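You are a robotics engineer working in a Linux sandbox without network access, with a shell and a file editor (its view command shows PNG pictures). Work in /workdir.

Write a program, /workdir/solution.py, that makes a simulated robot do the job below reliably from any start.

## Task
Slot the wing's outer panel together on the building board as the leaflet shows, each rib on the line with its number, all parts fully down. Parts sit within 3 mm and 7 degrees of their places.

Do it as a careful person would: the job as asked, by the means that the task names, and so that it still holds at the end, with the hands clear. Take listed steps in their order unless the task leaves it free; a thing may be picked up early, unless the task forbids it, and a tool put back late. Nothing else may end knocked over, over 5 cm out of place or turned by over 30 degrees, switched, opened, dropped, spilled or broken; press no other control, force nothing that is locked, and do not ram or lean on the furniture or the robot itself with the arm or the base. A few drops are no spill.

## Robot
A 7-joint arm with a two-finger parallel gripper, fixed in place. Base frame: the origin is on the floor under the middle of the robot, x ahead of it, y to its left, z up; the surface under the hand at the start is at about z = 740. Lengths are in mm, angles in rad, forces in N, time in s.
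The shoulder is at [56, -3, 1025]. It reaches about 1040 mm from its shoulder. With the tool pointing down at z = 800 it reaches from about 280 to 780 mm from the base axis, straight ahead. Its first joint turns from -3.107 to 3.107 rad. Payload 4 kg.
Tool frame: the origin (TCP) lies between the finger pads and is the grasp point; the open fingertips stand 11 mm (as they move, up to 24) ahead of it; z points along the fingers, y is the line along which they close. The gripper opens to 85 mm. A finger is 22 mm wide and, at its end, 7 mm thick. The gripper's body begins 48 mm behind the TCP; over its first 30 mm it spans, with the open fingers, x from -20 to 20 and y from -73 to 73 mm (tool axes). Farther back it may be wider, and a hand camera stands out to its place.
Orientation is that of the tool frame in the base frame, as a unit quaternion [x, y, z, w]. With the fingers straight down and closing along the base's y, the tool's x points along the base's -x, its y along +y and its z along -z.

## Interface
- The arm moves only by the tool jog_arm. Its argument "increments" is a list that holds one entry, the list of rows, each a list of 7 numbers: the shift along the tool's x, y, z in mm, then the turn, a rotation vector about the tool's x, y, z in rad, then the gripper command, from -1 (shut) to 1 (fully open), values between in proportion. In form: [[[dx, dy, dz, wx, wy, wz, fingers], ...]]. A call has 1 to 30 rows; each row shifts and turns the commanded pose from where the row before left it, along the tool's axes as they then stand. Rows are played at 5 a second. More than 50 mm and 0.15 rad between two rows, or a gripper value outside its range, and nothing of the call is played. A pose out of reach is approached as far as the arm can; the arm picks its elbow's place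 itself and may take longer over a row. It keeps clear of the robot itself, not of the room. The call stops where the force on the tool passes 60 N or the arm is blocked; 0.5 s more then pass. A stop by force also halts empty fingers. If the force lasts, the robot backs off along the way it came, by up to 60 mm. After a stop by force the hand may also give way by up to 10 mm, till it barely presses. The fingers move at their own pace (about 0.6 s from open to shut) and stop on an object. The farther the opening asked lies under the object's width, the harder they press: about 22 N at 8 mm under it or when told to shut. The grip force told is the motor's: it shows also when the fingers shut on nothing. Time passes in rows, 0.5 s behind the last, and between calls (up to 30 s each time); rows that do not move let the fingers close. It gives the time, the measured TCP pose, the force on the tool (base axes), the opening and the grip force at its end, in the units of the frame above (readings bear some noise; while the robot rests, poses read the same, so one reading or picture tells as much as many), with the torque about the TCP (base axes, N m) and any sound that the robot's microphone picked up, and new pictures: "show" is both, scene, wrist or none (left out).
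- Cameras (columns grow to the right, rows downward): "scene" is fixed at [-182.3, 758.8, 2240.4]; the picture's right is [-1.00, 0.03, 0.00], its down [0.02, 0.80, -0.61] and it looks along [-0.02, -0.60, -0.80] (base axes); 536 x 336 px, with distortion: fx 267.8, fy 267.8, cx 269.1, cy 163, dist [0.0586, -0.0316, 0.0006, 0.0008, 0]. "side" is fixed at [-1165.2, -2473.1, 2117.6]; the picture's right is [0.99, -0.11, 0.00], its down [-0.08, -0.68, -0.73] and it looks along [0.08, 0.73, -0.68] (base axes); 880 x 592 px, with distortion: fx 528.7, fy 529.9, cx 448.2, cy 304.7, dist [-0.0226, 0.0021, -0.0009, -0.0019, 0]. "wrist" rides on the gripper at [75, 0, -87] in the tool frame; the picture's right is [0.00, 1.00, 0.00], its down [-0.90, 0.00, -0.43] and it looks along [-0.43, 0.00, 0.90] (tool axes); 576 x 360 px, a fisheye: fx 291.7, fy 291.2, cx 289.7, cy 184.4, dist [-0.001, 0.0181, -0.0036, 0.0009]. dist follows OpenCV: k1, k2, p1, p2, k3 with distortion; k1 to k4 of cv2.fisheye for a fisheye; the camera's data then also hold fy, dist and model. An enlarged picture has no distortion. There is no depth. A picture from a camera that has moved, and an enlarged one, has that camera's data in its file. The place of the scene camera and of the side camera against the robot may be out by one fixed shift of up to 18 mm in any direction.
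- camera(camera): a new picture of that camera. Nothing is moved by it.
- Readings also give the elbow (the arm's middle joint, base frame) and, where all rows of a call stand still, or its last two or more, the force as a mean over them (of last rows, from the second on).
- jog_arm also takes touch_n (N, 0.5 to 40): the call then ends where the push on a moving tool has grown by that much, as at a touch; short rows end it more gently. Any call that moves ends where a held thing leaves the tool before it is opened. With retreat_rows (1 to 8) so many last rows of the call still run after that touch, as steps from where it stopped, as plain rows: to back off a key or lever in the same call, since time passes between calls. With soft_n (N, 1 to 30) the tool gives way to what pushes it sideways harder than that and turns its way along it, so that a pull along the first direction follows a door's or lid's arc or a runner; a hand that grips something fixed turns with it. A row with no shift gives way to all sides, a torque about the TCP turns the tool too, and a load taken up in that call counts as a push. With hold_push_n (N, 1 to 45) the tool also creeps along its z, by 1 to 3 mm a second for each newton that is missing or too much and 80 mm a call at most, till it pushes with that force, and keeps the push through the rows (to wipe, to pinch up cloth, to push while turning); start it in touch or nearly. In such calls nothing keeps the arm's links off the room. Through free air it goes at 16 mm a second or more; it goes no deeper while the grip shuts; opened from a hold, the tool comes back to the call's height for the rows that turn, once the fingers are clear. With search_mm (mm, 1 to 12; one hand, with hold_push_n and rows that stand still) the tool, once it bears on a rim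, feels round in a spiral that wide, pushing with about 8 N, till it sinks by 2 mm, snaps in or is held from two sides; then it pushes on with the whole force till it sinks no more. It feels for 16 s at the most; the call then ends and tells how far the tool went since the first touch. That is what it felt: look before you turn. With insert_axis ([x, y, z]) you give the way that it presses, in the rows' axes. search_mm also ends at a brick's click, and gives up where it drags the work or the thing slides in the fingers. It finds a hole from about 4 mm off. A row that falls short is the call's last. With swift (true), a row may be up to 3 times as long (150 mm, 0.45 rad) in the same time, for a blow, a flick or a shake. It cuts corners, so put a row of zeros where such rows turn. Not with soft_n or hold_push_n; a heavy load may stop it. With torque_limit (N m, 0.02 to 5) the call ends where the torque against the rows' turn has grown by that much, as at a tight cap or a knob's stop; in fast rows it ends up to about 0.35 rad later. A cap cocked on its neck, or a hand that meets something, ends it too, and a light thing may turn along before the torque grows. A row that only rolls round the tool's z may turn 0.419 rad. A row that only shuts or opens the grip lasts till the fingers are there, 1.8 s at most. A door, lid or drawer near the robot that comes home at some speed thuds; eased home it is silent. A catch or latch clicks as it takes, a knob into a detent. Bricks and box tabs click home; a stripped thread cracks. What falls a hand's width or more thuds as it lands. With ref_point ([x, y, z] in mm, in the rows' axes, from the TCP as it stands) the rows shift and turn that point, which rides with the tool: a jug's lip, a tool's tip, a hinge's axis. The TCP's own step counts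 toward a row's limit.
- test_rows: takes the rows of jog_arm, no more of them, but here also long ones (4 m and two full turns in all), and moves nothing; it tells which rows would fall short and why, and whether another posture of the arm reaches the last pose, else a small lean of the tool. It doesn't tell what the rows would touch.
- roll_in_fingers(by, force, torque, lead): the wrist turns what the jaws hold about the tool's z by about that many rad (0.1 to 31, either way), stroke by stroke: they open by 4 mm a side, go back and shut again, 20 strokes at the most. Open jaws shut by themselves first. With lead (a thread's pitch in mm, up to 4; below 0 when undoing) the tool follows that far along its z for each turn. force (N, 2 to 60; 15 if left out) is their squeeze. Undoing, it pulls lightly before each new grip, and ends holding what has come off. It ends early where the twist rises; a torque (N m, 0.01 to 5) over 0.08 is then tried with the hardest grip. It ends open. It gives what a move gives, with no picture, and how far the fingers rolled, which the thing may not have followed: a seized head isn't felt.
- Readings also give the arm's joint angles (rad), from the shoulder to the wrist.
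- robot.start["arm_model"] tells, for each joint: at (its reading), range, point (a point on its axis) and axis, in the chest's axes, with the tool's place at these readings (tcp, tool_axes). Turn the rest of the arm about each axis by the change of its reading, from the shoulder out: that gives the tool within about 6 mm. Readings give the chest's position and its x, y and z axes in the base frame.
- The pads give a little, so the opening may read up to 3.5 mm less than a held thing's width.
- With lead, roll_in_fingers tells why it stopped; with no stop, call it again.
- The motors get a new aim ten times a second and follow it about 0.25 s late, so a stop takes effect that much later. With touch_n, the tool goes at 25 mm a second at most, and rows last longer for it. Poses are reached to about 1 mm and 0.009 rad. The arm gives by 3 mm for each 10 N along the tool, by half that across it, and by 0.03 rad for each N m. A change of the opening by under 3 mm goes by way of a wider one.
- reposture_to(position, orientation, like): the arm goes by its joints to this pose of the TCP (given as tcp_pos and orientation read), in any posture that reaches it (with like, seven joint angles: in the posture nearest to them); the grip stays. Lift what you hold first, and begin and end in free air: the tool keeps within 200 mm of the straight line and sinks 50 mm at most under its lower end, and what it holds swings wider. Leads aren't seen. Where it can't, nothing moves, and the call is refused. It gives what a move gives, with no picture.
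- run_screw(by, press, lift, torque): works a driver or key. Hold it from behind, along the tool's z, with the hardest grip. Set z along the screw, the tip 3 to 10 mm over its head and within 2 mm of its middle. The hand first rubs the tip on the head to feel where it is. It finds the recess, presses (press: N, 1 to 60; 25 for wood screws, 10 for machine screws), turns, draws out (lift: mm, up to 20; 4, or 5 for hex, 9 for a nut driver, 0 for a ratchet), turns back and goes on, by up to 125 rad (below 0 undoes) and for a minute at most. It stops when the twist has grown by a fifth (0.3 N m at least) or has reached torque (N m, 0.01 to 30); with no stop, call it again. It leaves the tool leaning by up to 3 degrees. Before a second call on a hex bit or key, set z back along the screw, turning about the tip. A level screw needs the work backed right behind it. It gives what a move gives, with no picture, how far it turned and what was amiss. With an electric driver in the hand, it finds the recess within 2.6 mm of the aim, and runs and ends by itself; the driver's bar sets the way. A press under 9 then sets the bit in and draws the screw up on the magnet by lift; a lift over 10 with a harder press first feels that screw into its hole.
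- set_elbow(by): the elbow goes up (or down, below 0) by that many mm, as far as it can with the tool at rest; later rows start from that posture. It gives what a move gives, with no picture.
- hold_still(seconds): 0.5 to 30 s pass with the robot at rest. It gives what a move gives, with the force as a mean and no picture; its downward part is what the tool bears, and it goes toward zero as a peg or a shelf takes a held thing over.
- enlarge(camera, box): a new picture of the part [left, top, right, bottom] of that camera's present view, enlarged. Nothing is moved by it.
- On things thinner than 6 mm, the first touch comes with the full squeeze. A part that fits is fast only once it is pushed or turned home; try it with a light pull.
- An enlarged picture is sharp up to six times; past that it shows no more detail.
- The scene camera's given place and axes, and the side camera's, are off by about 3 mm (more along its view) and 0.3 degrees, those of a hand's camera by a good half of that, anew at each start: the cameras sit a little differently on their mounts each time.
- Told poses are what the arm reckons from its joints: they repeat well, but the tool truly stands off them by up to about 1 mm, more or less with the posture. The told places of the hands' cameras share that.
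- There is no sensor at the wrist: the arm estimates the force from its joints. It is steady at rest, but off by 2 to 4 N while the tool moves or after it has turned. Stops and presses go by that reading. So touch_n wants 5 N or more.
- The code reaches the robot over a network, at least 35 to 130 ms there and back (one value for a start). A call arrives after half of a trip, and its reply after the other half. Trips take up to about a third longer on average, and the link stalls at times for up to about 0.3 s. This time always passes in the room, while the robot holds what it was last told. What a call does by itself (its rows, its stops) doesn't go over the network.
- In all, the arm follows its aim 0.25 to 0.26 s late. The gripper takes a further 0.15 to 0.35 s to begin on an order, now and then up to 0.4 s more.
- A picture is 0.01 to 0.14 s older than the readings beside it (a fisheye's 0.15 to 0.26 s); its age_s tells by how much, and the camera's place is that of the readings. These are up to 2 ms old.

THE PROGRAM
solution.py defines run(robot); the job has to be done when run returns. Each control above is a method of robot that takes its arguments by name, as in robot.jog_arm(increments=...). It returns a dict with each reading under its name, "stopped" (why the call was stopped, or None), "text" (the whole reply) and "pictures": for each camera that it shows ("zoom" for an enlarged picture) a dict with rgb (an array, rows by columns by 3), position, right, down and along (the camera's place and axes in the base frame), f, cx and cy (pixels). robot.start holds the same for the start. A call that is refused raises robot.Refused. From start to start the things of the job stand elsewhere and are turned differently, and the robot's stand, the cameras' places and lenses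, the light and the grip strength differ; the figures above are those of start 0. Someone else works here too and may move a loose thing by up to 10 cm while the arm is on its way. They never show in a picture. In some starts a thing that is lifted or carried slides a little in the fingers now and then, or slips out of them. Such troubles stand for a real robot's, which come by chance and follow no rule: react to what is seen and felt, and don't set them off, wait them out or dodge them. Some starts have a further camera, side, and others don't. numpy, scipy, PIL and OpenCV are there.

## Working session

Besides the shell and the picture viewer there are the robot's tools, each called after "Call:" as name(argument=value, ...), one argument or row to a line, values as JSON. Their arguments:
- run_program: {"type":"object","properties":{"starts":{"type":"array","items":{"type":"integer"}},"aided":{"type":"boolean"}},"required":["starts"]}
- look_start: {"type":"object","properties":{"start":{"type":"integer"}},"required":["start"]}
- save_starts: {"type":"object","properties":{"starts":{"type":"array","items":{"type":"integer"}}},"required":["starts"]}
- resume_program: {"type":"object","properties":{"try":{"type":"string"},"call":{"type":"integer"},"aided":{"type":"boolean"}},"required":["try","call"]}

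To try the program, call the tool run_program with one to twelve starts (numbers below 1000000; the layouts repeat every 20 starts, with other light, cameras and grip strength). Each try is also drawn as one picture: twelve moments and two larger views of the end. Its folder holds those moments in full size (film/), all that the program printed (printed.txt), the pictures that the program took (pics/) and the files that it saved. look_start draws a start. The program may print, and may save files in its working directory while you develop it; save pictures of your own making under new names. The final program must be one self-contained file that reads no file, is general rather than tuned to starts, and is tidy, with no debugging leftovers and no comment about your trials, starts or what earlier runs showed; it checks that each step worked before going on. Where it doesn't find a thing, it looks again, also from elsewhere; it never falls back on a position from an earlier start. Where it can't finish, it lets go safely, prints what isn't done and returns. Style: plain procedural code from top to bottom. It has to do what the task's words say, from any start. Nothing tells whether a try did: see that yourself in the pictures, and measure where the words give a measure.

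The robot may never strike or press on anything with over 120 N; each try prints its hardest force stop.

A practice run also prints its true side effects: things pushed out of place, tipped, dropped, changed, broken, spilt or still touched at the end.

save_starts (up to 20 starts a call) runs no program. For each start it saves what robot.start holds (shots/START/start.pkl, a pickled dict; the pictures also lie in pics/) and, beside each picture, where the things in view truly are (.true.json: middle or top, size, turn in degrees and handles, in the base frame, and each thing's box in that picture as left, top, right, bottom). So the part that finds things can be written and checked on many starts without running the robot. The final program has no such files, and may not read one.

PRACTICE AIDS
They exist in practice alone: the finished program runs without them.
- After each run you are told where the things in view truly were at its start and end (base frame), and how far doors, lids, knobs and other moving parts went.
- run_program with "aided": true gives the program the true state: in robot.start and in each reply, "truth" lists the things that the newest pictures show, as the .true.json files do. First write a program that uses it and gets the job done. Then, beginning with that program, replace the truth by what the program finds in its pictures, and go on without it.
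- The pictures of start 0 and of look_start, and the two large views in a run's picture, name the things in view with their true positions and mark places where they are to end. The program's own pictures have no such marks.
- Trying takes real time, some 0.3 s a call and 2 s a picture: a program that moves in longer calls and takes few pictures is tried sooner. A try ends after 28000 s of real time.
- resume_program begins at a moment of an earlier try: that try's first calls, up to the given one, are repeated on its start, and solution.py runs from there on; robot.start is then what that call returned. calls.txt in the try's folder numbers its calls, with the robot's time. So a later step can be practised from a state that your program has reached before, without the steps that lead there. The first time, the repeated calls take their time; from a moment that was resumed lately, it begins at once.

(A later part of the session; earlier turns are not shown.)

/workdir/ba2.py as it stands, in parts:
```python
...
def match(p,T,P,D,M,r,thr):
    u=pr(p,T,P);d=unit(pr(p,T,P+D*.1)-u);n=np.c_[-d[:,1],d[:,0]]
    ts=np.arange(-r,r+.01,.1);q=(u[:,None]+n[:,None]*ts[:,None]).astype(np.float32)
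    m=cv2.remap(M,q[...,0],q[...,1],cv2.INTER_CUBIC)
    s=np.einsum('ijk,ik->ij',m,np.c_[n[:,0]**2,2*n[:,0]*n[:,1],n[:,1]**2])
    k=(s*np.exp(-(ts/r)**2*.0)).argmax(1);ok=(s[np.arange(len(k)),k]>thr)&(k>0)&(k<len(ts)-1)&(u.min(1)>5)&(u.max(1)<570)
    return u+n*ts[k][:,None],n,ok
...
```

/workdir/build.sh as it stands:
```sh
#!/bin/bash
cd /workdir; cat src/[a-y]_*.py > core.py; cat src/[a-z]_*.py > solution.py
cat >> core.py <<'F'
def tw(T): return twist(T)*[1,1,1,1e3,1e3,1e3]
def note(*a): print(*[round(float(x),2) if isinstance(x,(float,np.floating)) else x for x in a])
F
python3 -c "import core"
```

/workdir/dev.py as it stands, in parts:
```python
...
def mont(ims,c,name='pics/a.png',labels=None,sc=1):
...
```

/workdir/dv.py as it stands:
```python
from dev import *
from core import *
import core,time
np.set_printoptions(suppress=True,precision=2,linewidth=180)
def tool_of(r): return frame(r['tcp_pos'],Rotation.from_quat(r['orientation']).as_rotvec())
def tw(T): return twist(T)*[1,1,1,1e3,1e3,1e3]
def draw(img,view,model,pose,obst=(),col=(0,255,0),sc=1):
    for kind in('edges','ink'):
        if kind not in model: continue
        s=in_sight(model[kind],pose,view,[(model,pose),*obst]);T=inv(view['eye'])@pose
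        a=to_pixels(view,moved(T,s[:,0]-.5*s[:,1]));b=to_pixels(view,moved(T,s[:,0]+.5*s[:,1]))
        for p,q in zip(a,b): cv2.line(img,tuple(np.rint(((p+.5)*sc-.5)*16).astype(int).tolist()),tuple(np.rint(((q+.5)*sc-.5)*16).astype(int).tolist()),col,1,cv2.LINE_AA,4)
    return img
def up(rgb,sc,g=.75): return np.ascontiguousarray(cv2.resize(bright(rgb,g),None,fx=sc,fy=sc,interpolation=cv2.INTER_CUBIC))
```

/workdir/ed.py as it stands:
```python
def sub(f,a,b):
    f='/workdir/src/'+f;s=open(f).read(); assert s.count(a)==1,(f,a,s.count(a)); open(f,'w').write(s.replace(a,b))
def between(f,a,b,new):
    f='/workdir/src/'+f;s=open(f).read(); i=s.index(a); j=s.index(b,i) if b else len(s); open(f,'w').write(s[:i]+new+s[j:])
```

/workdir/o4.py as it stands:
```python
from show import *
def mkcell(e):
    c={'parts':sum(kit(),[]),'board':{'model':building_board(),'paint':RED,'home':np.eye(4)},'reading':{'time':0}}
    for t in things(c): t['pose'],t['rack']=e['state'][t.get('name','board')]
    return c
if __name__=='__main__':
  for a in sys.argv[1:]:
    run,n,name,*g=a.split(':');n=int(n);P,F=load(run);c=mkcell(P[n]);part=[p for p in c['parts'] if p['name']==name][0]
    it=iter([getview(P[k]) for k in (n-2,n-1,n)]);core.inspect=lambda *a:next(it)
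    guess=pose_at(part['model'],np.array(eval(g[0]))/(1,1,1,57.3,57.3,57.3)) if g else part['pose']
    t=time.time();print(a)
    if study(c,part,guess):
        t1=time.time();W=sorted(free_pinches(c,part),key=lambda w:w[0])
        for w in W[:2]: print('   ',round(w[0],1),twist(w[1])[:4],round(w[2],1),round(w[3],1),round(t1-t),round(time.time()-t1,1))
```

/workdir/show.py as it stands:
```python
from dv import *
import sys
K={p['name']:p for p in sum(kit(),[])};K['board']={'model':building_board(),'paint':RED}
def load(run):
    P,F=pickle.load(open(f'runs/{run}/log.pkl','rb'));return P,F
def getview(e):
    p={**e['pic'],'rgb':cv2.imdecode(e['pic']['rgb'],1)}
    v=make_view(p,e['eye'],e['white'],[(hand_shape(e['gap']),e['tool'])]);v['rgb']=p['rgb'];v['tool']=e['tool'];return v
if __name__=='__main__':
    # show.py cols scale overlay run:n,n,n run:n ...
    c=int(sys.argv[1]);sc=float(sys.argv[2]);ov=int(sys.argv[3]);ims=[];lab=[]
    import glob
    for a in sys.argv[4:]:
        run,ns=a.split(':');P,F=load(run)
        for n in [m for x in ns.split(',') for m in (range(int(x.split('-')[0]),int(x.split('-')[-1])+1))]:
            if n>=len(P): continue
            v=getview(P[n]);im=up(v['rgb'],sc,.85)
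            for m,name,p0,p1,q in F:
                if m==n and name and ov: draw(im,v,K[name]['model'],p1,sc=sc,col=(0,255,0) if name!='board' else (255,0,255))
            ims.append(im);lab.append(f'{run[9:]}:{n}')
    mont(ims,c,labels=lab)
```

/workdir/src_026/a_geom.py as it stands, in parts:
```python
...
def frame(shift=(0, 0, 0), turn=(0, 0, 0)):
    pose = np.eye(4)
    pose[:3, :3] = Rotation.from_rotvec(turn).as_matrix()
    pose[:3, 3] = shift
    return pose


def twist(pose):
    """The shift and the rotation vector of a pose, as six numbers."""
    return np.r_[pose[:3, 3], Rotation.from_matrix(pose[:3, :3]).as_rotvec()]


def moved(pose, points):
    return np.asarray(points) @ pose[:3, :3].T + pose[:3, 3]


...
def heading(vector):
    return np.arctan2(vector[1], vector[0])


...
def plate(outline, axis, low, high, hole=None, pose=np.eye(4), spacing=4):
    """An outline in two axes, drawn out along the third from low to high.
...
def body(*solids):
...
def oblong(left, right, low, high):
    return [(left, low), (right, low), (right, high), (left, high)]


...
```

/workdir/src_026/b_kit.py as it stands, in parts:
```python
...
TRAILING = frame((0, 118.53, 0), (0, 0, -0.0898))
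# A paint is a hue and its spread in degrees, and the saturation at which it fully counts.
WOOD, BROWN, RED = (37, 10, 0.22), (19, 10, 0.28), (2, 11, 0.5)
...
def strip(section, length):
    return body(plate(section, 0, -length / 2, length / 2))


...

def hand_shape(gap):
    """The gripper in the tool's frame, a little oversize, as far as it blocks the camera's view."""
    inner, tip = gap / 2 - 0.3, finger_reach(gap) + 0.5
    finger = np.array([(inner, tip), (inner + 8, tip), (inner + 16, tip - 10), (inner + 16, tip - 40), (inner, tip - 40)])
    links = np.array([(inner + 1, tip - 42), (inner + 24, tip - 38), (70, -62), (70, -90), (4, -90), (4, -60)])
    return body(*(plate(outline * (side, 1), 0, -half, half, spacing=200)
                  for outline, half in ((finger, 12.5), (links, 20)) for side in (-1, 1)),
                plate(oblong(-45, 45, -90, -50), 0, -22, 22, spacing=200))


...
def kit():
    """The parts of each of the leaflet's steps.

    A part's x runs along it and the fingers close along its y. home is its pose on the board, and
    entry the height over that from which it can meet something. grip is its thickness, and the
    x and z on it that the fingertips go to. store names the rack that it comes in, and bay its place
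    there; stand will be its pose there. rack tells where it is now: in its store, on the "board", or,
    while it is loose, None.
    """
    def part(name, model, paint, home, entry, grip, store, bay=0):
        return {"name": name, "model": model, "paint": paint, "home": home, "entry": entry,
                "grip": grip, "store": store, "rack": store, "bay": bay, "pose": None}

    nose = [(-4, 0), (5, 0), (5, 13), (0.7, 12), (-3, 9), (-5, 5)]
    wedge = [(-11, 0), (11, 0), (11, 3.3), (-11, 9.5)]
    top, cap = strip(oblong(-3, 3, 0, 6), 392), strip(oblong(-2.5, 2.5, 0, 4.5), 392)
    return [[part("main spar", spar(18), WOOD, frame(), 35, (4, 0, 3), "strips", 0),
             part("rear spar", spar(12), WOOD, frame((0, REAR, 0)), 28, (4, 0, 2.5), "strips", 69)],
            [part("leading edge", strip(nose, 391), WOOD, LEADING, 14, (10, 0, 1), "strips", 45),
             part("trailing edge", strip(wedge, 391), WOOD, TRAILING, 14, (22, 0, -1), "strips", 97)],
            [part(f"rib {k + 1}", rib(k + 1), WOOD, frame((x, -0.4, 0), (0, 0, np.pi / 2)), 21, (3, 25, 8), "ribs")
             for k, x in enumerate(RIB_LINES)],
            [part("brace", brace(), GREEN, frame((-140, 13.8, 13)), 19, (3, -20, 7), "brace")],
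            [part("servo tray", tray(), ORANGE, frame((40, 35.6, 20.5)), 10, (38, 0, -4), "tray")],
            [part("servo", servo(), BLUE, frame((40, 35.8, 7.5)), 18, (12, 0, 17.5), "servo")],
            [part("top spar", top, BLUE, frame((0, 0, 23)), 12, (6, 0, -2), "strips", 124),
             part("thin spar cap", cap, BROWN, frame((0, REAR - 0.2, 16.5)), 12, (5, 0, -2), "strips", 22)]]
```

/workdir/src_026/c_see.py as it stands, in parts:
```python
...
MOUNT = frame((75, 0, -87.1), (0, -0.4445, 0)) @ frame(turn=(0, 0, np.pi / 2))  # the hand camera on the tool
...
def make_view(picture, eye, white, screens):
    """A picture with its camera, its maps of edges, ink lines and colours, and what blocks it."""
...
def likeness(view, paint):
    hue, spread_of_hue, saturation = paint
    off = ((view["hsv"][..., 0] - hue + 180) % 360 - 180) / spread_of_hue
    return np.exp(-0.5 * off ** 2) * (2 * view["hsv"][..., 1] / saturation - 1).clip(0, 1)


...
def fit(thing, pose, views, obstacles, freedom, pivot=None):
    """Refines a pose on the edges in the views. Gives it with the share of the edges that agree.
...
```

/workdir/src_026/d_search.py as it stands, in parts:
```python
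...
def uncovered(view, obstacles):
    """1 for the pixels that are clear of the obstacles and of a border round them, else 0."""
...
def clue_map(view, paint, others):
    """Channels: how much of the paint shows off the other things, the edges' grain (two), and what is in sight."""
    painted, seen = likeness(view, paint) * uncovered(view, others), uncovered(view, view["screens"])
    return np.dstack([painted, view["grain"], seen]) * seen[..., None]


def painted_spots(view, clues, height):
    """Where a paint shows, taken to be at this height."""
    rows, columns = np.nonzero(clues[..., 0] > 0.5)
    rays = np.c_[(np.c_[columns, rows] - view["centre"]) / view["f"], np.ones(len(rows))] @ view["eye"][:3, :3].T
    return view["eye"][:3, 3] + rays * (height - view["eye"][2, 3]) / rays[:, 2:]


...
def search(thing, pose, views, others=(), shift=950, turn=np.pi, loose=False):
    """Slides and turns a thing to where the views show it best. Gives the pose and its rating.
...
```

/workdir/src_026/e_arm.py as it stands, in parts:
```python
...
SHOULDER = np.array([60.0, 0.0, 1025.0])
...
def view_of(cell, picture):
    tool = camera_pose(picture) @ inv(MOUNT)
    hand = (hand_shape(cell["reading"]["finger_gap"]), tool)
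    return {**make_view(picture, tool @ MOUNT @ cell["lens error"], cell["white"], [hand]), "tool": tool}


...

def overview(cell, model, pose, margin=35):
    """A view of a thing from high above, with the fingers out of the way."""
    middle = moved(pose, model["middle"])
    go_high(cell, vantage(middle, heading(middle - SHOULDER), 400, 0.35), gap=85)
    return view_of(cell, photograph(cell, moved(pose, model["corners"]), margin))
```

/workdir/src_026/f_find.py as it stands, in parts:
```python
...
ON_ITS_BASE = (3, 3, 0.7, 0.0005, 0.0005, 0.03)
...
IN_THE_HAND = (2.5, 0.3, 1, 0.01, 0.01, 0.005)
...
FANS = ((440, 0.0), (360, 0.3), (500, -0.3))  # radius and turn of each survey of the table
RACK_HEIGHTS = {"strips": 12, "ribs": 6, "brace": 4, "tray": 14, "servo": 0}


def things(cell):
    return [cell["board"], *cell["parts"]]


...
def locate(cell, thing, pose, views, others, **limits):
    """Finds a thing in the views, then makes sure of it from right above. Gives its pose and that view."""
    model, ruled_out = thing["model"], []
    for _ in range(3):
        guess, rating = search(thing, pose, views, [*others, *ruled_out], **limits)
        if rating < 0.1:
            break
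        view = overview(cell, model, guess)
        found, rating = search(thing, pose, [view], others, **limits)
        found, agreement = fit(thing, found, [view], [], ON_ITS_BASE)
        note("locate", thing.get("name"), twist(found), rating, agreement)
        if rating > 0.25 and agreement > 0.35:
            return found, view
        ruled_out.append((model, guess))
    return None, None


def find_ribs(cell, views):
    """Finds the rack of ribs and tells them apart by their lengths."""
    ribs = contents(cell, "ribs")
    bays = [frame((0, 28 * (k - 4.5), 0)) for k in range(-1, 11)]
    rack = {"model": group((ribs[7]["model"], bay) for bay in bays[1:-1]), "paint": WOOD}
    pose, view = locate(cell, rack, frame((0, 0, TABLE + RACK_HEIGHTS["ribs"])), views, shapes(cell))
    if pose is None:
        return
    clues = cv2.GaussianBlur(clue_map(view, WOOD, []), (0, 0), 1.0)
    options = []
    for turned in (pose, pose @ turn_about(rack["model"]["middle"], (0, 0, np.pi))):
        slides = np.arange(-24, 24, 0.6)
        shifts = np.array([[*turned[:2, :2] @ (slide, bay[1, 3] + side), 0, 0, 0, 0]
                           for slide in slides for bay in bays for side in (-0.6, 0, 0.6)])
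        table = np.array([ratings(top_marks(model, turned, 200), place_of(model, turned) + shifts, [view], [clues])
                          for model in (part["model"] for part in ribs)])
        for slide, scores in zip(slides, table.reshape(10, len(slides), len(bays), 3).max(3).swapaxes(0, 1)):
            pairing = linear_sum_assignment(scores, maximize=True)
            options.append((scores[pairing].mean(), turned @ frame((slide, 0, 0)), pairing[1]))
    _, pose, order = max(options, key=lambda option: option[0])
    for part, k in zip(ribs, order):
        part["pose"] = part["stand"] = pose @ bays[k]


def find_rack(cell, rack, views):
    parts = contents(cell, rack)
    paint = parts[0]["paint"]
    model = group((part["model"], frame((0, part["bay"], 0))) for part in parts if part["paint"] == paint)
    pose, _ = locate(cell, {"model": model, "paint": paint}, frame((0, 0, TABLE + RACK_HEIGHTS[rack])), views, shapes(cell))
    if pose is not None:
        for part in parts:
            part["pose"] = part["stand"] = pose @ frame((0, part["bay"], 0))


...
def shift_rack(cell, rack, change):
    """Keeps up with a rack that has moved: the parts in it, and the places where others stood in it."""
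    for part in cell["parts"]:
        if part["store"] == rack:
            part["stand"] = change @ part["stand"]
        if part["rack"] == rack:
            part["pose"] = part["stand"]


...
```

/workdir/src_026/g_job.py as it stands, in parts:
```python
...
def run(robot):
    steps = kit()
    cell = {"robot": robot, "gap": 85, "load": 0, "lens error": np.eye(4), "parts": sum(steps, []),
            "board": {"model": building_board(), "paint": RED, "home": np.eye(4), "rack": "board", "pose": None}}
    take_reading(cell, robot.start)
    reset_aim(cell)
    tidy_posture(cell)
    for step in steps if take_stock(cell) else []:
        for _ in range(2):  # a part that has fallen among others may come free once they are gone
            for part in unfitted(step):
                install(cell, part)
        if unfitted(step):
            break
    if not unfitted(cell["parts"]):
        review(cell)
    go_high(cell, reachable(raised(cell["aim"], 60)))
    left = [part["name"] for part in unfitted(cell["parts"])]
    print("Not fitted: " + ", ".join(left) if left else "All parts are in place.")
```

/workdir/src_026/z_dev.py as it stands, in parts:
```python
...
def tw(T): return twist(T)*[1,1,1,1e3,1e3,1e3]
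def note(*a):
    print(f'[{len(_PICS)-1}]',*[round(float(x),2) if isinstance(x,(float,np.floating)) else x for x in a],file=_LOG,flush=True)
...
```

View /workdir/pics/a.png

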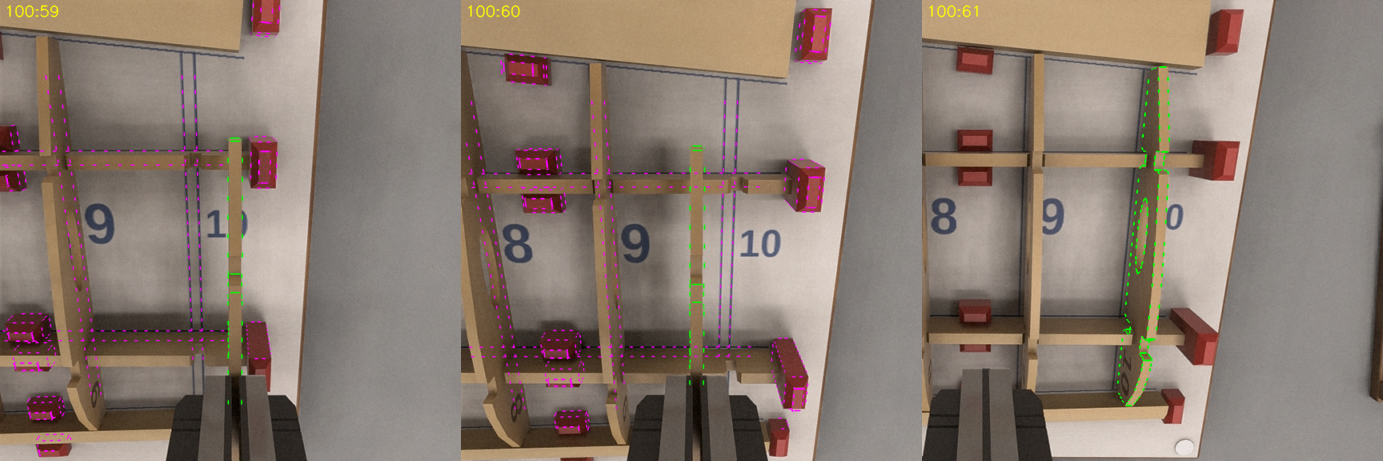

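```bash
cd /workdir && cat > q4.py <<'E'
from show import *
P,F=load('026_start100');B=P[59]['poses']['board']
R=pickle.load(open('runs/026_start100/read.pkl','rb'))
for t,T,j,g,f,tx in R:
    if 497<t<512 or 548<t<555 or 476<t<484: print(t,tw(inv(B)@T)[:3],j,g,f,tx[:50].strip())
E
python3 q4.py; grep -h "seated rib 10" runs/0*/notes.txt | awk '{printf "%s ",$NF}'
```

```text
476.8 [139.94  24.57  42.46] [-0.12, 0.709, 0.026, 1.724, -0.017, 0.71, 0.154] 2.9 [2.2, -0.8, -0.3] 
477.6 [140.15  25.27  38.16] [-0.119, 0.717, 0.026, 1.723, -0.017, 0.703, 0.152] 2.9 [2.4, -0.1, -1.6] 
478.5 [140.35  25.47  34.06] [-0.12, 0.724, 0.026, 1.724, -0.017, 0.693, 0.154] 2.9 [1.2, -2.7, -1.0] 
479.3 [140.15  25.87  33.06] [-0.12, 0.726, 0.026, 1.726, -0.017, 0.688, 0.154] 2.9 [1.3, -2.2, 4.3] 
480.1 [140.15  24.67  32.96] [-0.12, 0.726, 0.026, 1.73, -0.017, 0.688, 0.154] 2.9 [2.0, -1.4, -0.4] 
481.5 [140.15  24.67  32.96] [-0.12, 0.726, 0.026, 1.728, -0.017, 0.688, 0.154] 10.1 [2.6, -1.1, 0.1] 
482.9 [140.22  24.48  68.36] [-0.119, 0.661, 0.026, 1.707, -0.016, 0.773, 0.152] 10.1 [1.2, -1.8, -0.8] 
497.2 [404.43  36.63  54.18] [-0.614, 0.887, -0.033, 1.269, 0.031, 0.986, 0.768] 2.9 [-1.2, 1.2, 0.2] 
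499.6 [192.31   4.98  76.31] [-0.248, 0.634, 0.014, 1.73, -0.012, 0.78, 0.267] 2.9 [0.5, 2.8, 0.4] 
502.1 [180.73  25.37  59.29] [-0.213, 0.691, 0.016, 1.686, -0.014, 0.764, 0.236] 2.9 [1.1, 1.0, 8.2] 
502.9 [180.63  25.27  59.09] [-0.213, 0.686, 0.016, 1.696, -0.014, 0.747, 0.234] 2.9 [0.7, 1.4, 16.5] 
504.1 [180.63  24.37  59.09] [-0.213, 0.684, 0.016, 1.698, -0.012, 0.747, 0.234] 2.9 [3.0, 0.6, 5.9] 
505.1 [180.93  24.57  58.89] [-0.215, 0.686, 0.014, 1.698, -0.014, 0.745, 0.236] 2.9 [0.5, 1.8, 16.6] 
506.3 [180.53  24.47  59.09] [-0.215, 0.686, 0.014, 1.696, -0.014, 0.75, 0.236] 2.9 [0.3, 1.9, 6.5] 
507.4 [180.73  25.27  58.69] [-0.213, 0.688, 0.016, 1.695, -0.012, 0.749, 0.234] 2.9 [-0.7, 2.1, 17.0] 
508.6 [180.43  24.57  59.09] [-0.213, 0.686, 0.016, 1.696, -0.012, 0.749, 0.234] 2.9 [2.4, 1.1, 5.7] 
509.6 [180.43  25.27  58.69] [-0.211, 0.688, 0.016, 1.696, -0.012, 0.747, 0.232] 2.9 [0.3, 0.9, 16.7] 
510.8 [180.53  24.57  59.09] [-0.216, 0.686, 0.014, 1.696, -0.014, 0.75, 0.237] 2.9 [2.8, 2.2, 7.3] 
511.8 [181.23  25.27  58.69] [-0.215, 0.688, 0.014, 1.696, -0.014, 0.747, 0.236] 2.9 [0.8, 1.5, 15.4] 
548.9 [180.73  26.97  55.89] [-0.215, 0.7, 0.012, 1.679, -0.01, 0.763, 0.234] 2.9 [5.7, 0.8, 3.2] 
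549.9 [180.83  26.97  55.69] [-0.216, 0.7, 0.01, 1.681, -0.012, 0.759, 0.234] 2.9 [4.2, 1.3, 13.9] 
550.7 [180.53  26.87  55.79] [-0.216, 0.7, 0.01, 1.681, -0.012, 0.759, 0.234] 2.9 [5.9, 1.4, 7.1] 
552.6 [180.43  26.87  55.79] [-0.215, 0.7, 0.01, 1.681, -0.012, 0.761, 0.234] 10.1 [-0.6, 1.7, -0.6] 
553.8 [180.4   22.58  86.39] [-0.215, 0.646, 0.012, 1.663, -0.009, 0.841, 0.232] 10.1 [0.0, 2.3, -0.2] 
-0.26 0.59 0.17 8.72 -0.57 -1.09 -0.3 0.13 0.14 0.26 -0.27 11.96 0.26 -0.28 -0.43 0.01 0.22 0.26 -0.17 9.74 9.92 9.73 8.88 8.95 8.85 9.22 9.23 9.14 8.97 9.39 9.18 9.34 9.12 9.55 -0.22 0.23 -0.0 -0.41 0.04 0.33 -0.31 0.39 0.04 -0.5 -0.55 0.31 -0.36 0.22 0.29 -0.34 0.02 0.54 -0.54 0.15 -0.17 0.55 0.29 24.9 23.52 0.5 -0.14 0.13 0.25 0.21 0.59 -0.42 0.52 0.49 0.13 
```

```bash
cd /workdir && ls runs/026_start100/film | head -30; grep -n " 50[0-4]\.[0-9]" runs/026_start100/calls.txt | cut -c1-150; cat mkres.py
```

```text
00_0s.png
01_29s.png
02_78s.png
03_104s.png
04_132s.png
05_186s.png
06_234s.png
07_321s.png
08_400s.png
09_497s.png
10_680s.png
11_729s.png
305:305 500.3 s enlarge
306:306 502.1 s jog_arm
307:307 502.9 s jog_arm
308:308 504.1 s jog_arm
# mkres.py RUN picture 'python statements' -> solution.py that restores the state; prints the call number
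import sys,pickle,os,base64
run,n,code=sys.argv[1],int(sys.argv[2]),sys.argv[3]
os.system('./build.sh')
P,F=pickle.load(open(f'runs/{run}/log.pkl','rb'));e=P[n]
stands={}
for q in P[:n+1]:
    for k,(p,r) in q['state'].items():
        if r and r!='board' and p is not None: stands[k]=p.tolist()
st={k:(p.tolist(),r) for k,(p,r) in e['state'].items()}
open('solution.py','a').write(f'''
_MODE='job';_LIMIT=9999
_outer=run
def run(robot):
    robot.start=robot.jog_arm(increments=[[[0,0,0,0,0,0,-1]]],show='wrist');_outer(robot)
def _run(robot):
    cell={{"robot":robot,"gap":{0 if e['gap']<5 else 85},"load":0,"lens error":np.array({e['lens'].tolist()}),"white":np.array({e['white'].tolist()}),"parts":sum(kit(),[]),
        "board":{{"model":building_board(),"paint":RED,"home":np.eye(4)}}}}
    st={st};stands={stands}
    for t in things(cell):
        k=t.get('name','board');t['pose'],t['rack']=np.array(st[k][0]),st[k][1]
        if k in stands: t['stand']=np.array(stands[k])
    take_reading(cell,robot.start);reset_aim(cell);K={{p['name']:p for p in cell['parts']}};_CELL['c']=cell
    exec({code!r},globals(),locals())
    print([p['name'] for p in contents(cell,'board')[1:]])
''')
for l in open(f'runs/{run}/calls.txt'):
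    w=l.split()
    if w[3]=='enlarge' and float(w[1])>=e['time']: print('call',w[0]);break
```

```bash
cd /workdir && cat > solution.py <<'E'
import numpy as np,cv2
def run(robot):
    ims=[]
    p=np.array(robot.start['tcp_pos'])
    for c in('scene','side','wrist'):
        try: q=robot.camera(camera=c)['pictures'][c]
        except Exception as e: print(e);continue
        if c!='wrist':
            d=p+(0,0,40)-q['position'];u=q['cx']+q['f']*(d@q['right'])/(d@q['along']);v=q['cy']+q['f']*(d@q['down'])/(d@q['along']);h=max(31,q['f']*220/(d@q['along']))
            q=robot.enlarge(camera=c,box=[int(u-h),int(v-h),int(u+h),int(v+h)])['pictures']['zoom']
        ims.append(cv2.resize(q['rgb'],None,fx=540/q['rgb'].shape[0],fy=540/q['rgb'].shape[0]))
    cv2.imwrite('mine.png',np.hstack(ims)[...,::-1]);print(robot.hold_still(seconds=1)['text'])
E
```

```text
(no output)
```

Call:
resume_program(
  try="026_start100",
  call=307,
)

```text
start 100: the program ran to its end; ended at 505 s after 6 calls; force stops 0; side effects: wp rib10 is still touched; picture: runs/027_start100/film.png
truly, at the start (base frame, mm): main spar middle [301.0, 111.0, 761.0], turned -90.0 degrees; thin spar cap middle [323.0, 111.0, 754.0], turned -90.0 degrees; leading edge middle [346.0, 111.0, 758.0], turned -90.0 degrees; rear spar middle [370.0, 111.0, 758.0], turned -90.0 degrees; trailing edge middle [398.0, 112.0, 757.0], turned -90.0 degrees; top spar middle [425.0, 112.0, 755.0], turned -90.0 degrees; wing rib middle [535.0, -215.0, 761.0], turned -79.0 degrees; wing rib middle [536.0, -244.0, 761.0], turned -79.0 degrees; wing rib middle [549.0, -270.0, 761.0], turned -79.0 degrees; wing rib middle [549.0, -298.0, 761.0], turned -79.0 degrees; wing rib middle [550.0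, -326.0, 761.0], turned -79.0 degrees; wing rib middle [563.0, -352.0, 761.0], turned -79.0 degrees; wing rib middle [564.0, -381.0, 761.0], turned -79.0 degrees; wing rib middle [574.0, -407.0, 761.0], turned -79.0 degrees; wing rib middle [572.0, -436.0, 761.0], turned -79.0 degrees; wing rib middle [582.0, -463.0, 761.0], turned -79.0 degrees
truly, at the end (base frame, mm): main spar middle [509.0, 74.0, 764.0], turned -90.0 degrees; thin spar cap middle [323.0, 112.0, 754.0], turned -90.0 degrees; leading edge middle [467.0, 73.0, 762.0], turned -88.0 degrees; rear spar middle [571.0, 74.0, 761.0], turned -90.0 degrees; trailing edge middle [628.0, 75.0, 760.0], turned -95.0 degrees; top spar middle [425.0, 112.0, 755.0], turned -90.0 degrees; wing rib middle [546.0, 134.0, 770.0], turned -90.0 degrees; wing rib middle [541.0, -27.0, 770.0], turned -90.0 degrees; wing rib middle [549.0, 254.0, 770.0], turned -90.0 degrees; wing rib middle [544.0, 54.0, 770.0], turned -90.0 degrees; wing rib middle [538.0, -107.0, 778.0], turned -90.0 degrees; wing rib middle [547.0, 174.0, 770.0], turned -90.0 degrees; wing rib middle [542.0, 14.0, 770.0], turned -90.0 degrees; wing rib middle [548.0, 214.0, 770.0], turned -90.0 degrees; wing rib middle [540.0, -66.0, 769.0], turned -90.0 degrees; wing rib middle [545.0, 94.0, 770.0], turned -90.0 degrees
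time: 505.2
tcp_pos: [534.9, -106.2, 812.7]
orientation: [1.0, 0.0, 0.006, 0.002]
contact_force: [1.0, 1.3, 16.2]
mean force: [0.93, 1.3, 16.26]
torque: [-0.09, 0.03, -0.09]
finger_gap: 2.9
grip_force: 31.8
joint angles: [-0.213, 0.686, 0.016, 1.696, -0.014, 0.747, 0.234]
elbow: [320.1, -61.1, 1350.1]
chest position: [-0.3, 0.1, 1024.6]
chest axes: [[1.0, 0.0, 0.0003], [0.0, 1.0, -0.0001], [-0.0003, 0.0001, 1.0]]
```

```bash
cd /workdir && cat > q5.py <<'E'
from show import *
ims=[]
for run,n in(('026_start100',59),('026_start100',60),('026_start100',56),('026_start103',48),('026_start114',44),('026_start110',33)):
    P,F=load(run);v=getview(P[n]);f=[f for f in F if f[0]==n][0];p=K[f[1]];_,x,z=p['grip']
    print(run,n,f[1])
    R=[]
    for dz in(0,3,6,9,12,15,18):
        T,a=fit(p,f[2]@frame((0,0,-dz)),[v],[],IN_THE_HAND,(x,0,z+dz));print('  ',dz,tw(inv(f[2])@T)[[0,2,4]],round(a,2),end='');R.append((a,T))
    print()
    if len(ims)<3:
        im=up(v['rgb'],2,.85);draw(im,v,p['model'],max(R,key=lambda r:r[0])[1],sc=2);ims.append(im[250:1050,450:700])
mont(ims,3)
E
python3 q5.py
```

```text
026_start100 59 rib 10
   0 [ 1.19 -0.3   1.98] 0.85   3 [ 1.56 -3.48  3.83] 0.79   6 [ 0.82 -5.97  0.35] 0.9   9 [ 0.63 -8.91  0.96] 0.8   12 [  1.05 -11.91   0.47] 0.78   15 [  0.86 -14.62   1.38] 0.93   18 [  0.08 -17.29  -0.72] 1.0
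026_start100 60 rib 10
   0 [-0.34  0.5  -9.19] 0.7   3 [ 0.04 -3.34  2.27] 0.62   6 [-0.96 -6.33  2.41] 0.8   9 [-0.52 -9.96  5.57] 0.68   12 [ -1.46 -12.53   6.58] 0.8   15 [ -1.55 -14.3   -5.92] 0.8   18 [ -1.07 -17.69  -1.1 ] 0.69
026_start100 56 rib 9
   0 [-0.23  0.11  4.24] 0.99   3 [-0.76 -2.4  -1.99] 0.73   6 [-0.46 -5.74 -1.01] 0.71   9 [-0.62 -8.84 -0.64] 0.7   12 [ -0.77 -11.93  -0.19] 0.55   15 [ -0.93 -15.01   0.36] 0.7   18 [ -1.52 -17.35  -5.01] 0.54
026_start103 48 rib 2
   0 [-1.42 -0.03  0.65] 0.91   3 [-0.91 -3.21  1.93] 0.76   6 [-0.5  -5.91  1.02] 0.99   9 [-0.21 -8.21 -6.82] 0.89   12 [  0.39 -11.77  -1.55] 0.67   15 [  1.07 -15.46   6.61] 0.73   18 [  1.15 -17.05  -7.68] 0.63
026_start114 44 rib 5
   0 [-1.47 -0.33  3.6 ] 0.89   3 [-1.32 -2.   -9.49] 0.89   6 [-0.48 -5.73 -0.95] 0.74   9 [ 0.12 -8.73 -1.1 ] 0.75   12 [  0.9  -12.33   4.01] 0.76   15 [  1.34 -14.9   -0.76] 0.64   18 [  1.48 -16.51 -14.37] 0.65
026_start110 33 rib 1
   0 [-0.55 -0.08 -1.77] 0.98   3 [-0.17 -2.05 -8.86] 0.98   6 [ 1.18 -5.95 -0.44] 0.77   9 [ 2.1  -8.52  5.81] 0.76   12 [  2.61 -11.43  -6.37] 0.68   15 [  1.73 -14.73  -0.49] 0.45   18 [  0.45 -17.43  -0.21] 0.48
```

View /workdir/pics/a.png

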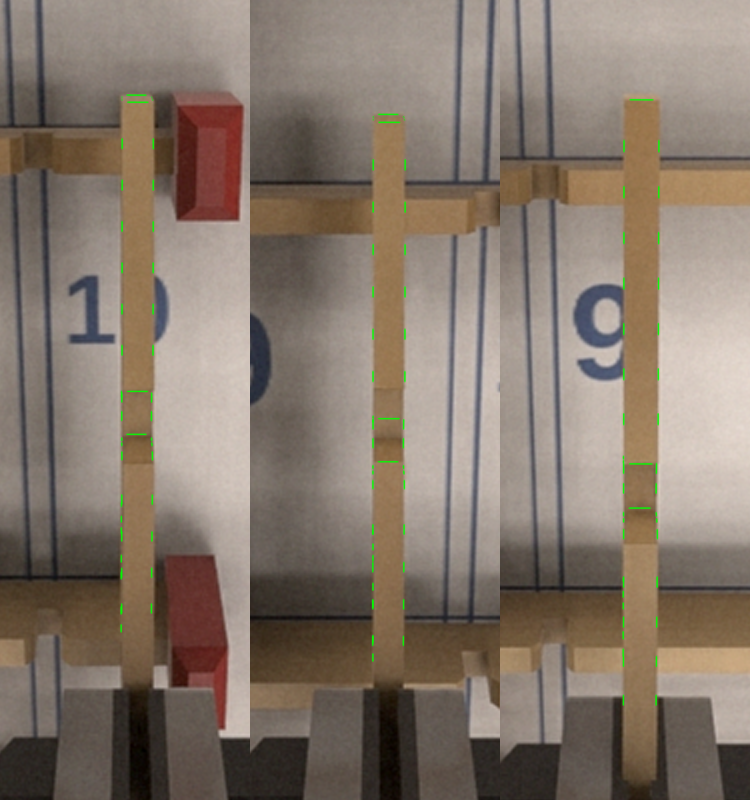

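```bash
cd /workdir && cat ed.py && cat > e1.py <<'E'
from ed import *
sub('b_kit.py','''def hand_shape(gap):''','''def rack_shape(rack):
    return body(*(plate(oblong(*sides), 2, -RACK_HEIGHTS[rack], top) for *sides, top in RACK_BLOCKS[rack]))


def hand_shape(gap):''')
sub('b_kit.py','''# A paint is a hue''','''# A rack's frame is at the height at which its parts stand. Its blocks are given by their sides and tops.
RACK_HEIGHTS = {"strips": 12, "ribs": 6, "brace": 4, "tray": 14, "servo": 0}
RACK_BLOCKS = {"strips": [(-114, 114, 42, 82, -7), (-126, -114, -6, 130, 5), (114, 126, -6, 130, 5)],
               "ribs": [(-30, 90, -134, 134, 0), (-28, -20, -134, 134, 8), (78, 86, -134, 134, 8)],
               "brace": [(-40, 40, -16, 16, 0), (-26, -18, -12, 12, 6), (18, 26, -12, 12, 6)],
               "tray": [(-40, 40, -22, 22, -10)]}
SPINE = (0, 65, -7)  # a clear, flat place on the strips' rack
LEAFLET = 235  # from this far behind the main spar on, the leaflet hides the table
# A paint is a hue''')
sub('f_find.py','''RACK_HEIGHTS = {"strips": 12, "ribs": 6, "brace": 4, "tray": 14, "servo": 0}
''','')
sub('d_search.py','''    """Channels: how much of the paint shows off the other things, the edges' grain (two), and what is in sight."""
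    painted, seen = likeness(view, paint) * uncovered(view, others), uncovered(view, view["screens"])
    return np.dstack([painted, view["grain"], seen]) * seen[..., None]''','''    """Channels: how much of the paint shows, the edges' grain (two), and what is in sight off the other things."""
    seen = uncovered(view, [*others, *view["screens"]])
    return np.dstack([likeness(view, paint), view["grain"], seen]) * seen[..., None]''')
sub('d_search.py','''    """Where a paint shows, taken to be at this height."""''','''    """Where a paint shows, taken to be at this height. The parts that are drawn on the leaflet are left out."""''')
sub('d_search.py','''    return view["eye"][:3, 3] + rays * (height - view["eye"][2, 3]) / rays[:, 2:]''','''    spots, board = view["eye"][:3, 3] + rays * (height - view["eye"][2, 3]) / rays[:, 2:], view["board"]["pose"]
    return spots if board is None else spots[moved(inv(board), spots)[:, 1] < LEAFLET]''')
sub('e_arm.py','''    return {**make_view(picture, tool @ MOUNT @ cell["lens error"], cell["white"], [hand]), "tool": tool}''','''    view = make_view(picture, tool @ MOUNT @ cell["lens error"], cell["white"], [hand])
    return {**view, "tool": tool, "board": cell["board"]}''')
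sub('e_arm.py','''def overview(cell, model, pose, margin=35):''','''def overview(cell, model, pose, margin, pitch=0.35, aside=0.0, distance=400):''')
sub('e_arm.py','''heading(middle - SHOULDER), 400, 0.35), gap=85)''','''heading(middle - SHOULDER), distance, pitch, aside), gap=85)''')
between('f_find.py','''        view = overview(cell, model, guess)''','''        ruled_out.append((model, guess))
    return None, None''','''        for pitch in (0.35, 0.7):  # from right above, glare may wash the paint out
            view = overview(cell, model, guess, 35, pitch)
            found, rating = search(thing, pose, [view], others, **limits)
            found, agreement = fit(thing, found, [view], [], ON_ITS_BASE)
            note("locate", thing.get("name"), twist(found), rating, agreement)
            if rating > 0.25 and agreement > 0.35:
                return found, view
''')
sub('f_find.py','''        part["pose"] = part["stand"] = pose @ bays[k]
''','''        part["pose"] = part["stand"] = pose @ bays[k]
    cell["racks"]["ribs"] = np.mean([part["stand"] for part in ribs], axis=0)
''')
sub('f_find.py','''    if pose is not None:
        for part in parts:''','''    if pose is not None:
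        cell["racks"][rack] = pose
        for part in parts:''')
sub('f_find.py','''    for part in cell["parts"]:
        if part["store"] == rack:''','''    cell["racks"][rack] = change @ cell["racks"][rack]
    for part in cell["parts"]:
        if part["store"] == rack:''')
sub('g_job.py','''"parts": sum(steps, []),''','''"parts": sum(steps, []), "racks": {},''')
sub('b_kit.py','''"bay": bay, "pose": None}''','''"bay": bay, "pose": None, "snags": []}''')
sub('b_kit.py','''    while it is loose, None.
''','''    while it is loose, None. snags are the places where the fingers have failed to take it.
''')
E
python3 e1.py && ./build.sh && sed -n 64,84p src/f_find.py
sed -i "s/v\['tool'\]=e\['tool'\];return v/v['tool']=e['tool'];v['board']={'pose':e['poses']['board']};return v/" show.py
for r in 017 018 019 020 021 022 023 024 025; do ls -d runs/$r* | wc -l; done; grep -c studied runs/0[12]*/notes.txt | awk -F: '$2>0' | sed 's/runs.//;s/.notes.txt//' | tr '\n' ' '
```

```text
def sub(f,a,b):
    f='/workdir/src/'+f;s=open(f).read(); assert s.count(a)==1,(f,a,s.count(a)); open(f,'w').write(s.replace(a,b))
def between(f,a,b,new):
    f='/workdir/src/'+f;s=open(f).read(); i=s.index(a); j=s.index(b,i) if b else len(s); open(f,'w').write(s[:i]+new+s[j:])

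    values = least_squares(mismatch, np.zeros(12), loss="soft_l1", x_scale="jac").x
    note("lens", len(pairs), values * np.tile([1, 1, 1, 1e3, 1e3, 1e3], 2), abs(mismatch(values)).max())
    cell["lens error"] = cell["lens error"] @ frame(values[:3], values[3:6])
    for thing in contents(cell, "board"):
        thing["pose"] = guess @ frame(values[6:9], values[9:]) @ thing["home"]


def locate(cell, thing, pose, views, others, **limits):
    """Finds a thing in the views, then makes sure of it from right above. Gives its pose and that view."""
    model, ruled_out = thing["model"], []
    for _ in range(3):
        guess, rating = search(thing, pose, views, [*others, *ruled_out], **limits)
        if rating < 0.1:
            break
        for pitch in (0.35, 0.7):  # from right above, glare may wash the paint out
            view = overview(cell, model, guess, 35, pitch)
            found, rating = search(thing, pose, [view], others, **limits)
            found, agreement = fit(thing, found, [view], [], ON_ITS_BASE)
            note("locate", thing.get("name"), twist(found), rating, agreement)
            if rating > 0.25 and agreement > 0.35:
8
1
1
1
1
1
1
3
1
013_start0:4 013_start13:9 013_start18:7 013_start19:4 014_start1:4 014_start2:8 014_start3:8 014_start4:9 014_start5:6 014_start6:7 015_start11:2 015_start15:2 015_start37:2 015_start51:3 015_start9:1 017_start51:1 017_start60:4 017_start62:16 017_start63:12 017_start64:4 017_start65:6 017_start66:14 017_start73:4 020_start65:3 021_start66:2 022_start51:4 023_start63:1 024_start74:6 024_start78:6 025_start74:3 026_start101:17 026_start102:1 026_start103:3 026_start106:4 026_start108:5 026_start110:3 026_start112:14 
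```

```bash
cd /workdir && cat > cases.py <<'E'
import re,glob
def cases():
    H,S=[],[]
    for d in sorted(glob.glob('runs/0[12]*')):
        if int(d[5:8])<14: continue
        try: L=open(d+'/notes.txt').read().split('\n')
        except: continue
        pend=None
        for l in L:
            m=re.match(r'\[(\d+)\] (hunt|studied|study|grasp|slide|see) ([a-z]+ ?[a-z0-9]* ?[a-z]*)?\s*\[([^\]]*)\] ?(\S*)',l)
            if not m: continue
            n,k,name,v,r=m.groups();n=int(n);name=(name or '').strip();v=[float(x) for x in v.split()]
            if k=='hunt' and pend is None: pend=[d[5:],n,name,v,float(r),None];H.append(pend)
            if k=='studied':
                S.append((d[5:],n,name,v,float(r)))
                if pend and pend[2]==name and float(r)>.6 and pend[5] is None: pend[5]=v
            if k in('grasp','slide','see'): pend=None
    return H,S
E
cat > q6.py <<'E'
from o4 import *
from cases import cases
H,S=cases();print(len(H),len(S))
for run,n,name,v,r,t in H:
    good=t and norm(np.subtract(v,t)[:2])<25
    if not good: print(run,n,name,v[:4],r,t and t[:6])
print(sorted(round(h[4],2) for h in H if h[5] and norm(np.subtract(h[3],h[5])[:2])<25))
for s in S:
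    if s[4]<.7 and s[0] not in('026_start101',): print(s)
E
python3 q6.py
```

```text
64 185
014_start1 26 brace [522.7, 379.0, 762.9, -162.9] 0.67 None
014_start1 38 rib 9 [637.8, 354.7, 766.5, -137.9] 0.34 None
014_start1 70 rear spar [366.3, 482.5, 760.6, -44.2] 0.67 None
014_start1 80 rib 7 [607.7, 411.8, 761.1, 41.6] 0.65 None
014_start2 20 rib 3 [587.8, -72.8, 744.1, -0.7] 1.0 None
014_start2 32 rear spar [434.5, 196.6, 755.1, -89.6] 0.82 None
014_start2 44 rib 1 [579.1, -3.8, 759.3, -0.8] 0.67 None
014_start2 56 servo [402.3, -231.4, 755.8, -28.5] 0.66 None
014_start2 64 servo [394.5, -182.1, 761.9, -30.7] 0.67 None
014_start2 80 rib 8 [534.0, -35.3, 772.7, -176.0] 0.59 None
014_start3 33 rear spar [172.8, 575.8, 762.5, -46.7] 0.51 None
014_start4 28 main spar [256.8, 433.8, 756.1, 134.9] 0.8 None
014_start4 40 rib 1 [475.5, 422.7, 773.3, 47.4] 0.48 None
014_start4 67 servo [384.9, 346.6, 780.9, -89.6] 0.76 None
014_start5 20 rib 9 [505.9, 419.2, 766.3, 32.5] 0.5 None
014_start5 52 main spar [222.0, 553.2, 770.0, -44.8] 0.81 None
014_start6 20 rib 7 [487.1, 404.1, 767.0, 42.1] 0.57 None
014_start6 35 brace [396.9, 225.8, 781.1, 128.0] 0.75 None
014_start6 56 rib 9 [469.4, 405.8, 762.4, 40.2] 0.48 None
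015_start11 42 rib 5 [743.9, 236.4, 763.3, 46.3] 0.64 None
015_start15 72 servo [418.5, 320.6, 782.4, -87.3] 0.68 None
015_start37 29 trailing edge [372.7, 465.7, 774.3, 97.2] 0.78 None
015_start51 45 rib 5 [639.2, 395.8, 760.6, -32.5] 0.23 None
015_start9 50 rib 7 [532.8, 424.1, 757.1, 47.5] 0.62 None
017_start60 40 rib 3 [623.2, -156.2, 752.4, 25.3] 1.05 None
017_start60 60 rib 4 [553.3, 54.4, 773.9, 8.9] 0.75 None
017_start60 87 rib 9 [575.1, -248.1, 771.4, -173.4] 0.71 None
017_start62 42 rib 3 [545.6, -188.0, 783.0, -168.5] 0.48 None
017_start62 89 rib 6 [548.1, -173.3, 765.0, 13.3] 0.49 None
017_start62 101 rib 6 [518.9, -181.3, 755.6, 10.9] 0.33 None
017_start62 113 rib 6 [549.3, -174.8, 767.0, -168.4] 0.49 None
017_start62 147 rib 6 [524.4, -167.8, 768.6, 7.9] 0.66 None
017_start62 172 servo tray [400.1, -86.0, 746.2, 170.0] 1.23 None
017_start63 26 rear spar [235.6, 600.8, 766.4, 132.9] 0.59 None
017_start64 20 main spar [345.1, 494.5, 755.6, 133.1] 0.67 None
017_start64 41 leading edge [304.2, 456.8, 764.0, 136.6] 0.85 None
017_start66 48 rib 3 [551.6, 322.8, 767.7, 40.5] 0.61 None
017_start66 59 rib 4 [454.3, 429.0, 771.1, 43.2] 0.56 None
017_start66 88 rib 9 [524.2, 413.5, 773.0, -44.6] 0.26 None
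017_start66 126 rib 7 [428.4, 427.8, 748.1, 42.9] 0.6 None
017_start66 147 rib 9 [534.3, 413.7, 761.8, 130.9] 0.27 None
017_start73 20 main spar [213.8, 584.3, 778.6, -45.5] 0.46 None
024_start74 36 trailing edge [486.0, 609.0, 768.2, 135.2] 0.67 None
024_start78 49 rib 2 [695.8, 125.0, 755.6, 47.8] 0.95 None
024_start78 85 rib 5 [730.9, 93.9, 764.2, 49.9] 0.61 None
024_start78 97 rib 7 [684.3, 122.5, 780.6, 47.7] 0.43 None
025_start74 5 trailing edge [485.1, 610.0, 768.7, 135.1] 0.68 None
026_start101 39 rib 2 [730.5, 250.4, 764.2, -138.1] 0.18 None
026_start101 74 rib 5 [613.6, 441.2, 744.2, 49.8] 1.14 None
026_start101 107 rib 7 [712.7, 269.8, 760.1, -143.8] 0.53 None
026_start101 144 rib 2 [703.8, 357.9, 771.5, 130.5] 0.25 None
026_start101 186 rib 7 [720.9, 282.3, 783.6, 37.9] 0.51 None
026_start101 194 rib 7 [713.8, 272.8, 772.9, 39.9] 0.54 None
026_start103 33 trailing edge [317.7, 670.1, 763.5, 124.2] 0.75 None
026_start103 69 rib 7 [498.5, 320.1, 761.6, 37.2] 0.56 None
026_start106 66 brace [473.4, 280.6, 744.1, -56.9] 0.82 None
026_start106 79 brace [453.6, 267.7, 762.0, 0.0] 0.0 None
026_start108 33 trailing edge [513.3, 727.0, 761.7, 127.1] 0.94 None
026_start110 59 rib 8 [472.4, 469.3, 754.8, 41.5] 0.85 None
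026_start110 91 servo [371.0, 807.3, 758.4, -41.2] 0.35 None
026_start110 105 servo [396.6, 819.6, 760.0, -93.5] 0.35 None
026_start112 36 rib 1 [556.7, 24.6, 756.2, 23.5] 0.77 None
026_start112 104 rib 1 [556.5, 32.9, 776.1, 24.1] 0.71 None
026_start112 112 rib 1 [520.8, -38.9, 766.2, 23.6] 0.69 None
[]
('014_start1', 73, '', [336.8, 509.5, 761.7, 136.4, 0.1, 17.6], 0.6)
('014_start2', 59, '', [401.0, -231.4, 745.4, -28.4, -0.3, 90.4], 0.59)
('014_start2', 63, '', [422.2, -197.4, 776.5, -4.2, -10.8, -22.8], 0.18)
('014_start2', 67, '', [395.1, -180.5, 745.9, -31.3, 0.7, 90.8], 0.6)
('014_start4', 66, '', [383.2, 345.5, 770.1, 81.8, 5.1, 3.8], 0.49)
('014_start4', 76, '', [459.7, 376.3, 769.5, 45.1, 0.5, 2.9], 0.67)
('014_start5', 33, '', [573.5, 577.1, 784.1, -48.3, 6.5, 13.8], 0.35)
('014_start5', 55, '', [219.6, 551.0, 764.0, -45.2, -0.2, -18.3], 0.65)
('014_start5', 75, '', [472.7, 284.2, 746.7, -56.8, 0.2, 9.9], 0.44)
('014_start6', 34, '', [386.6, 241.9, 747.9, -50.8, 0.1, 7.3], 0.37)
('017_start62', 92, '', [518.3, -181.3, 759.7, 9.7, 1.2, -13.3], 0.38)
('017_start62', 95, '', [518.5, -180.5, 760.3, 9.5, 0.2, -9.9], 0.51)
('017_start62', 104, '', [518.4, -180.6, 760.3, 9.4, -0.2, -9.9], 0.51)
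('017_start62', 107, '', [535.0, -178.0, 757.1, -167.9, 3.1, 12.7], 0.36)
('017_start62', 116, '', [518.7, -180.5, 760.7, 9.5, -0.8, -9.8], 0.41)
('017_start62', 171, '', [392.5, -84.9, 744.2, -11.3, 1.8, -1.9], 0.38)
('017_start63', 20, '', [202.0, 589.9, 763.2, -45.1, -0.0, 0.4], 0.6)
('017_start63', 40, '', [210.2, 514.9, 776.3, 73.0, -2.5, -1.6], 0.56)
('017_start63', 46, '', [245.9, 633.0, 769.0, -44.8, 4.5, -1.2], 0.6)
('017_start63', 52, '', [247.0, 637.0, 769.5, -46.4, -0.0, -0.1], 0.59)
('017_start63', 56, '', [246.9, 637.1, 769.1, -46.4, -0.1, -0.3], 0.59)
('017_start63', 62, '', [246.8, 633.7, 769.0, -45.3, 4.4, -0.6], 0.59)
('017_start63', 68, '', [246.1, 633.2, 768.9, -45.1, 4.4, -1.2], 0.61)
('017_start63', 74, '', [246.1, 633.9, 769.2, -45.2, 4.4, -0.4], 0.6)
('017_start63', 80, '', [245.7, 634.9, 769.0, -44.9, 4.4, -0.6], 0.62)
('017_start63', 86, '', [217.5, 662.3, 771.8, -45.3, 4.3, -0.8], 0.65)
('017_start65', 20, '', [272.7, 590.1, 762.4, -45.0, -0.0, 1.8], 0.68)
('017_start66', 20, '', [238.6, 554.2, 762.7, -45.0, -0.1, 1.0], 0.68)
('017_start66', 26, '', [281.7, 598.2, 760.3, -45.1, -0.2, -3.3], 0.66)
('017_start66', 121, '', [429.4, 424.9, 757.8, 42.2, 6.2, -85.3], 0.55)
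('017_start66', 125, '', [428.2, 427.8, 757.4, 42.8, 3.6, -75.6], 0.48)
('017_start66', 129, '', [428.3, 427.6, 758.3, 43.0, 5.5, -79.2], 0.54)
('017_start66', 132, '', [428.2, 427.7, 758.4, 43.0, 5.9, -79.9], 0.55)
('017_start66', 136, '', [430.6, 426.8, 758.0, 44.2, 5.9, -80.6], 0.57)
('021_start66', 3, '', [439.5, 424.1, 751.7, 44.4, 5.2, 81.0], 0.69)
('024_start74', 35, '', [489.6, 598.6, 776.1, -48.9, -4.0, -11.1], 0.51)
('025_start74', 4, '', [491.2, 603.0, 769.1, -47.3, -3.2, 10.4], 0.51)
('026_start102', 33, '', [628.3, 174.0, 760.3, -95.1, -0.1, -0.6], 0.65)
('026_start110', 58, '', [467.5, 466.2, 755.4, 43.4, -4.3, -91.5], 0.3)
('026_start112', 103, '', [556.0, 34.7, 762.9, 22.9, -3.2, 9.4], 0.53)
('026_start112', 107, '', [556.1, 34.5, 763.7, 22.0, -5.7, 9.9], 0.56)
('026_start112', 111, '', [519.9, -38.9, 761.2, 23.5, -1.7, 0.3], 0.5)
('026_start112', 115, '', [519.7, -38.6, 766.1, 23.2, 1.9, 4.2], 0.44)
('026_start112', 125, '', [520.9, -38.6, 760.2, 23.6, -2.8, 0.0], 0.54)
('026_start112', 132, '', [519.5, -38.9, 765.0, 23.4, 2.5, 3.5], 0.44)
```

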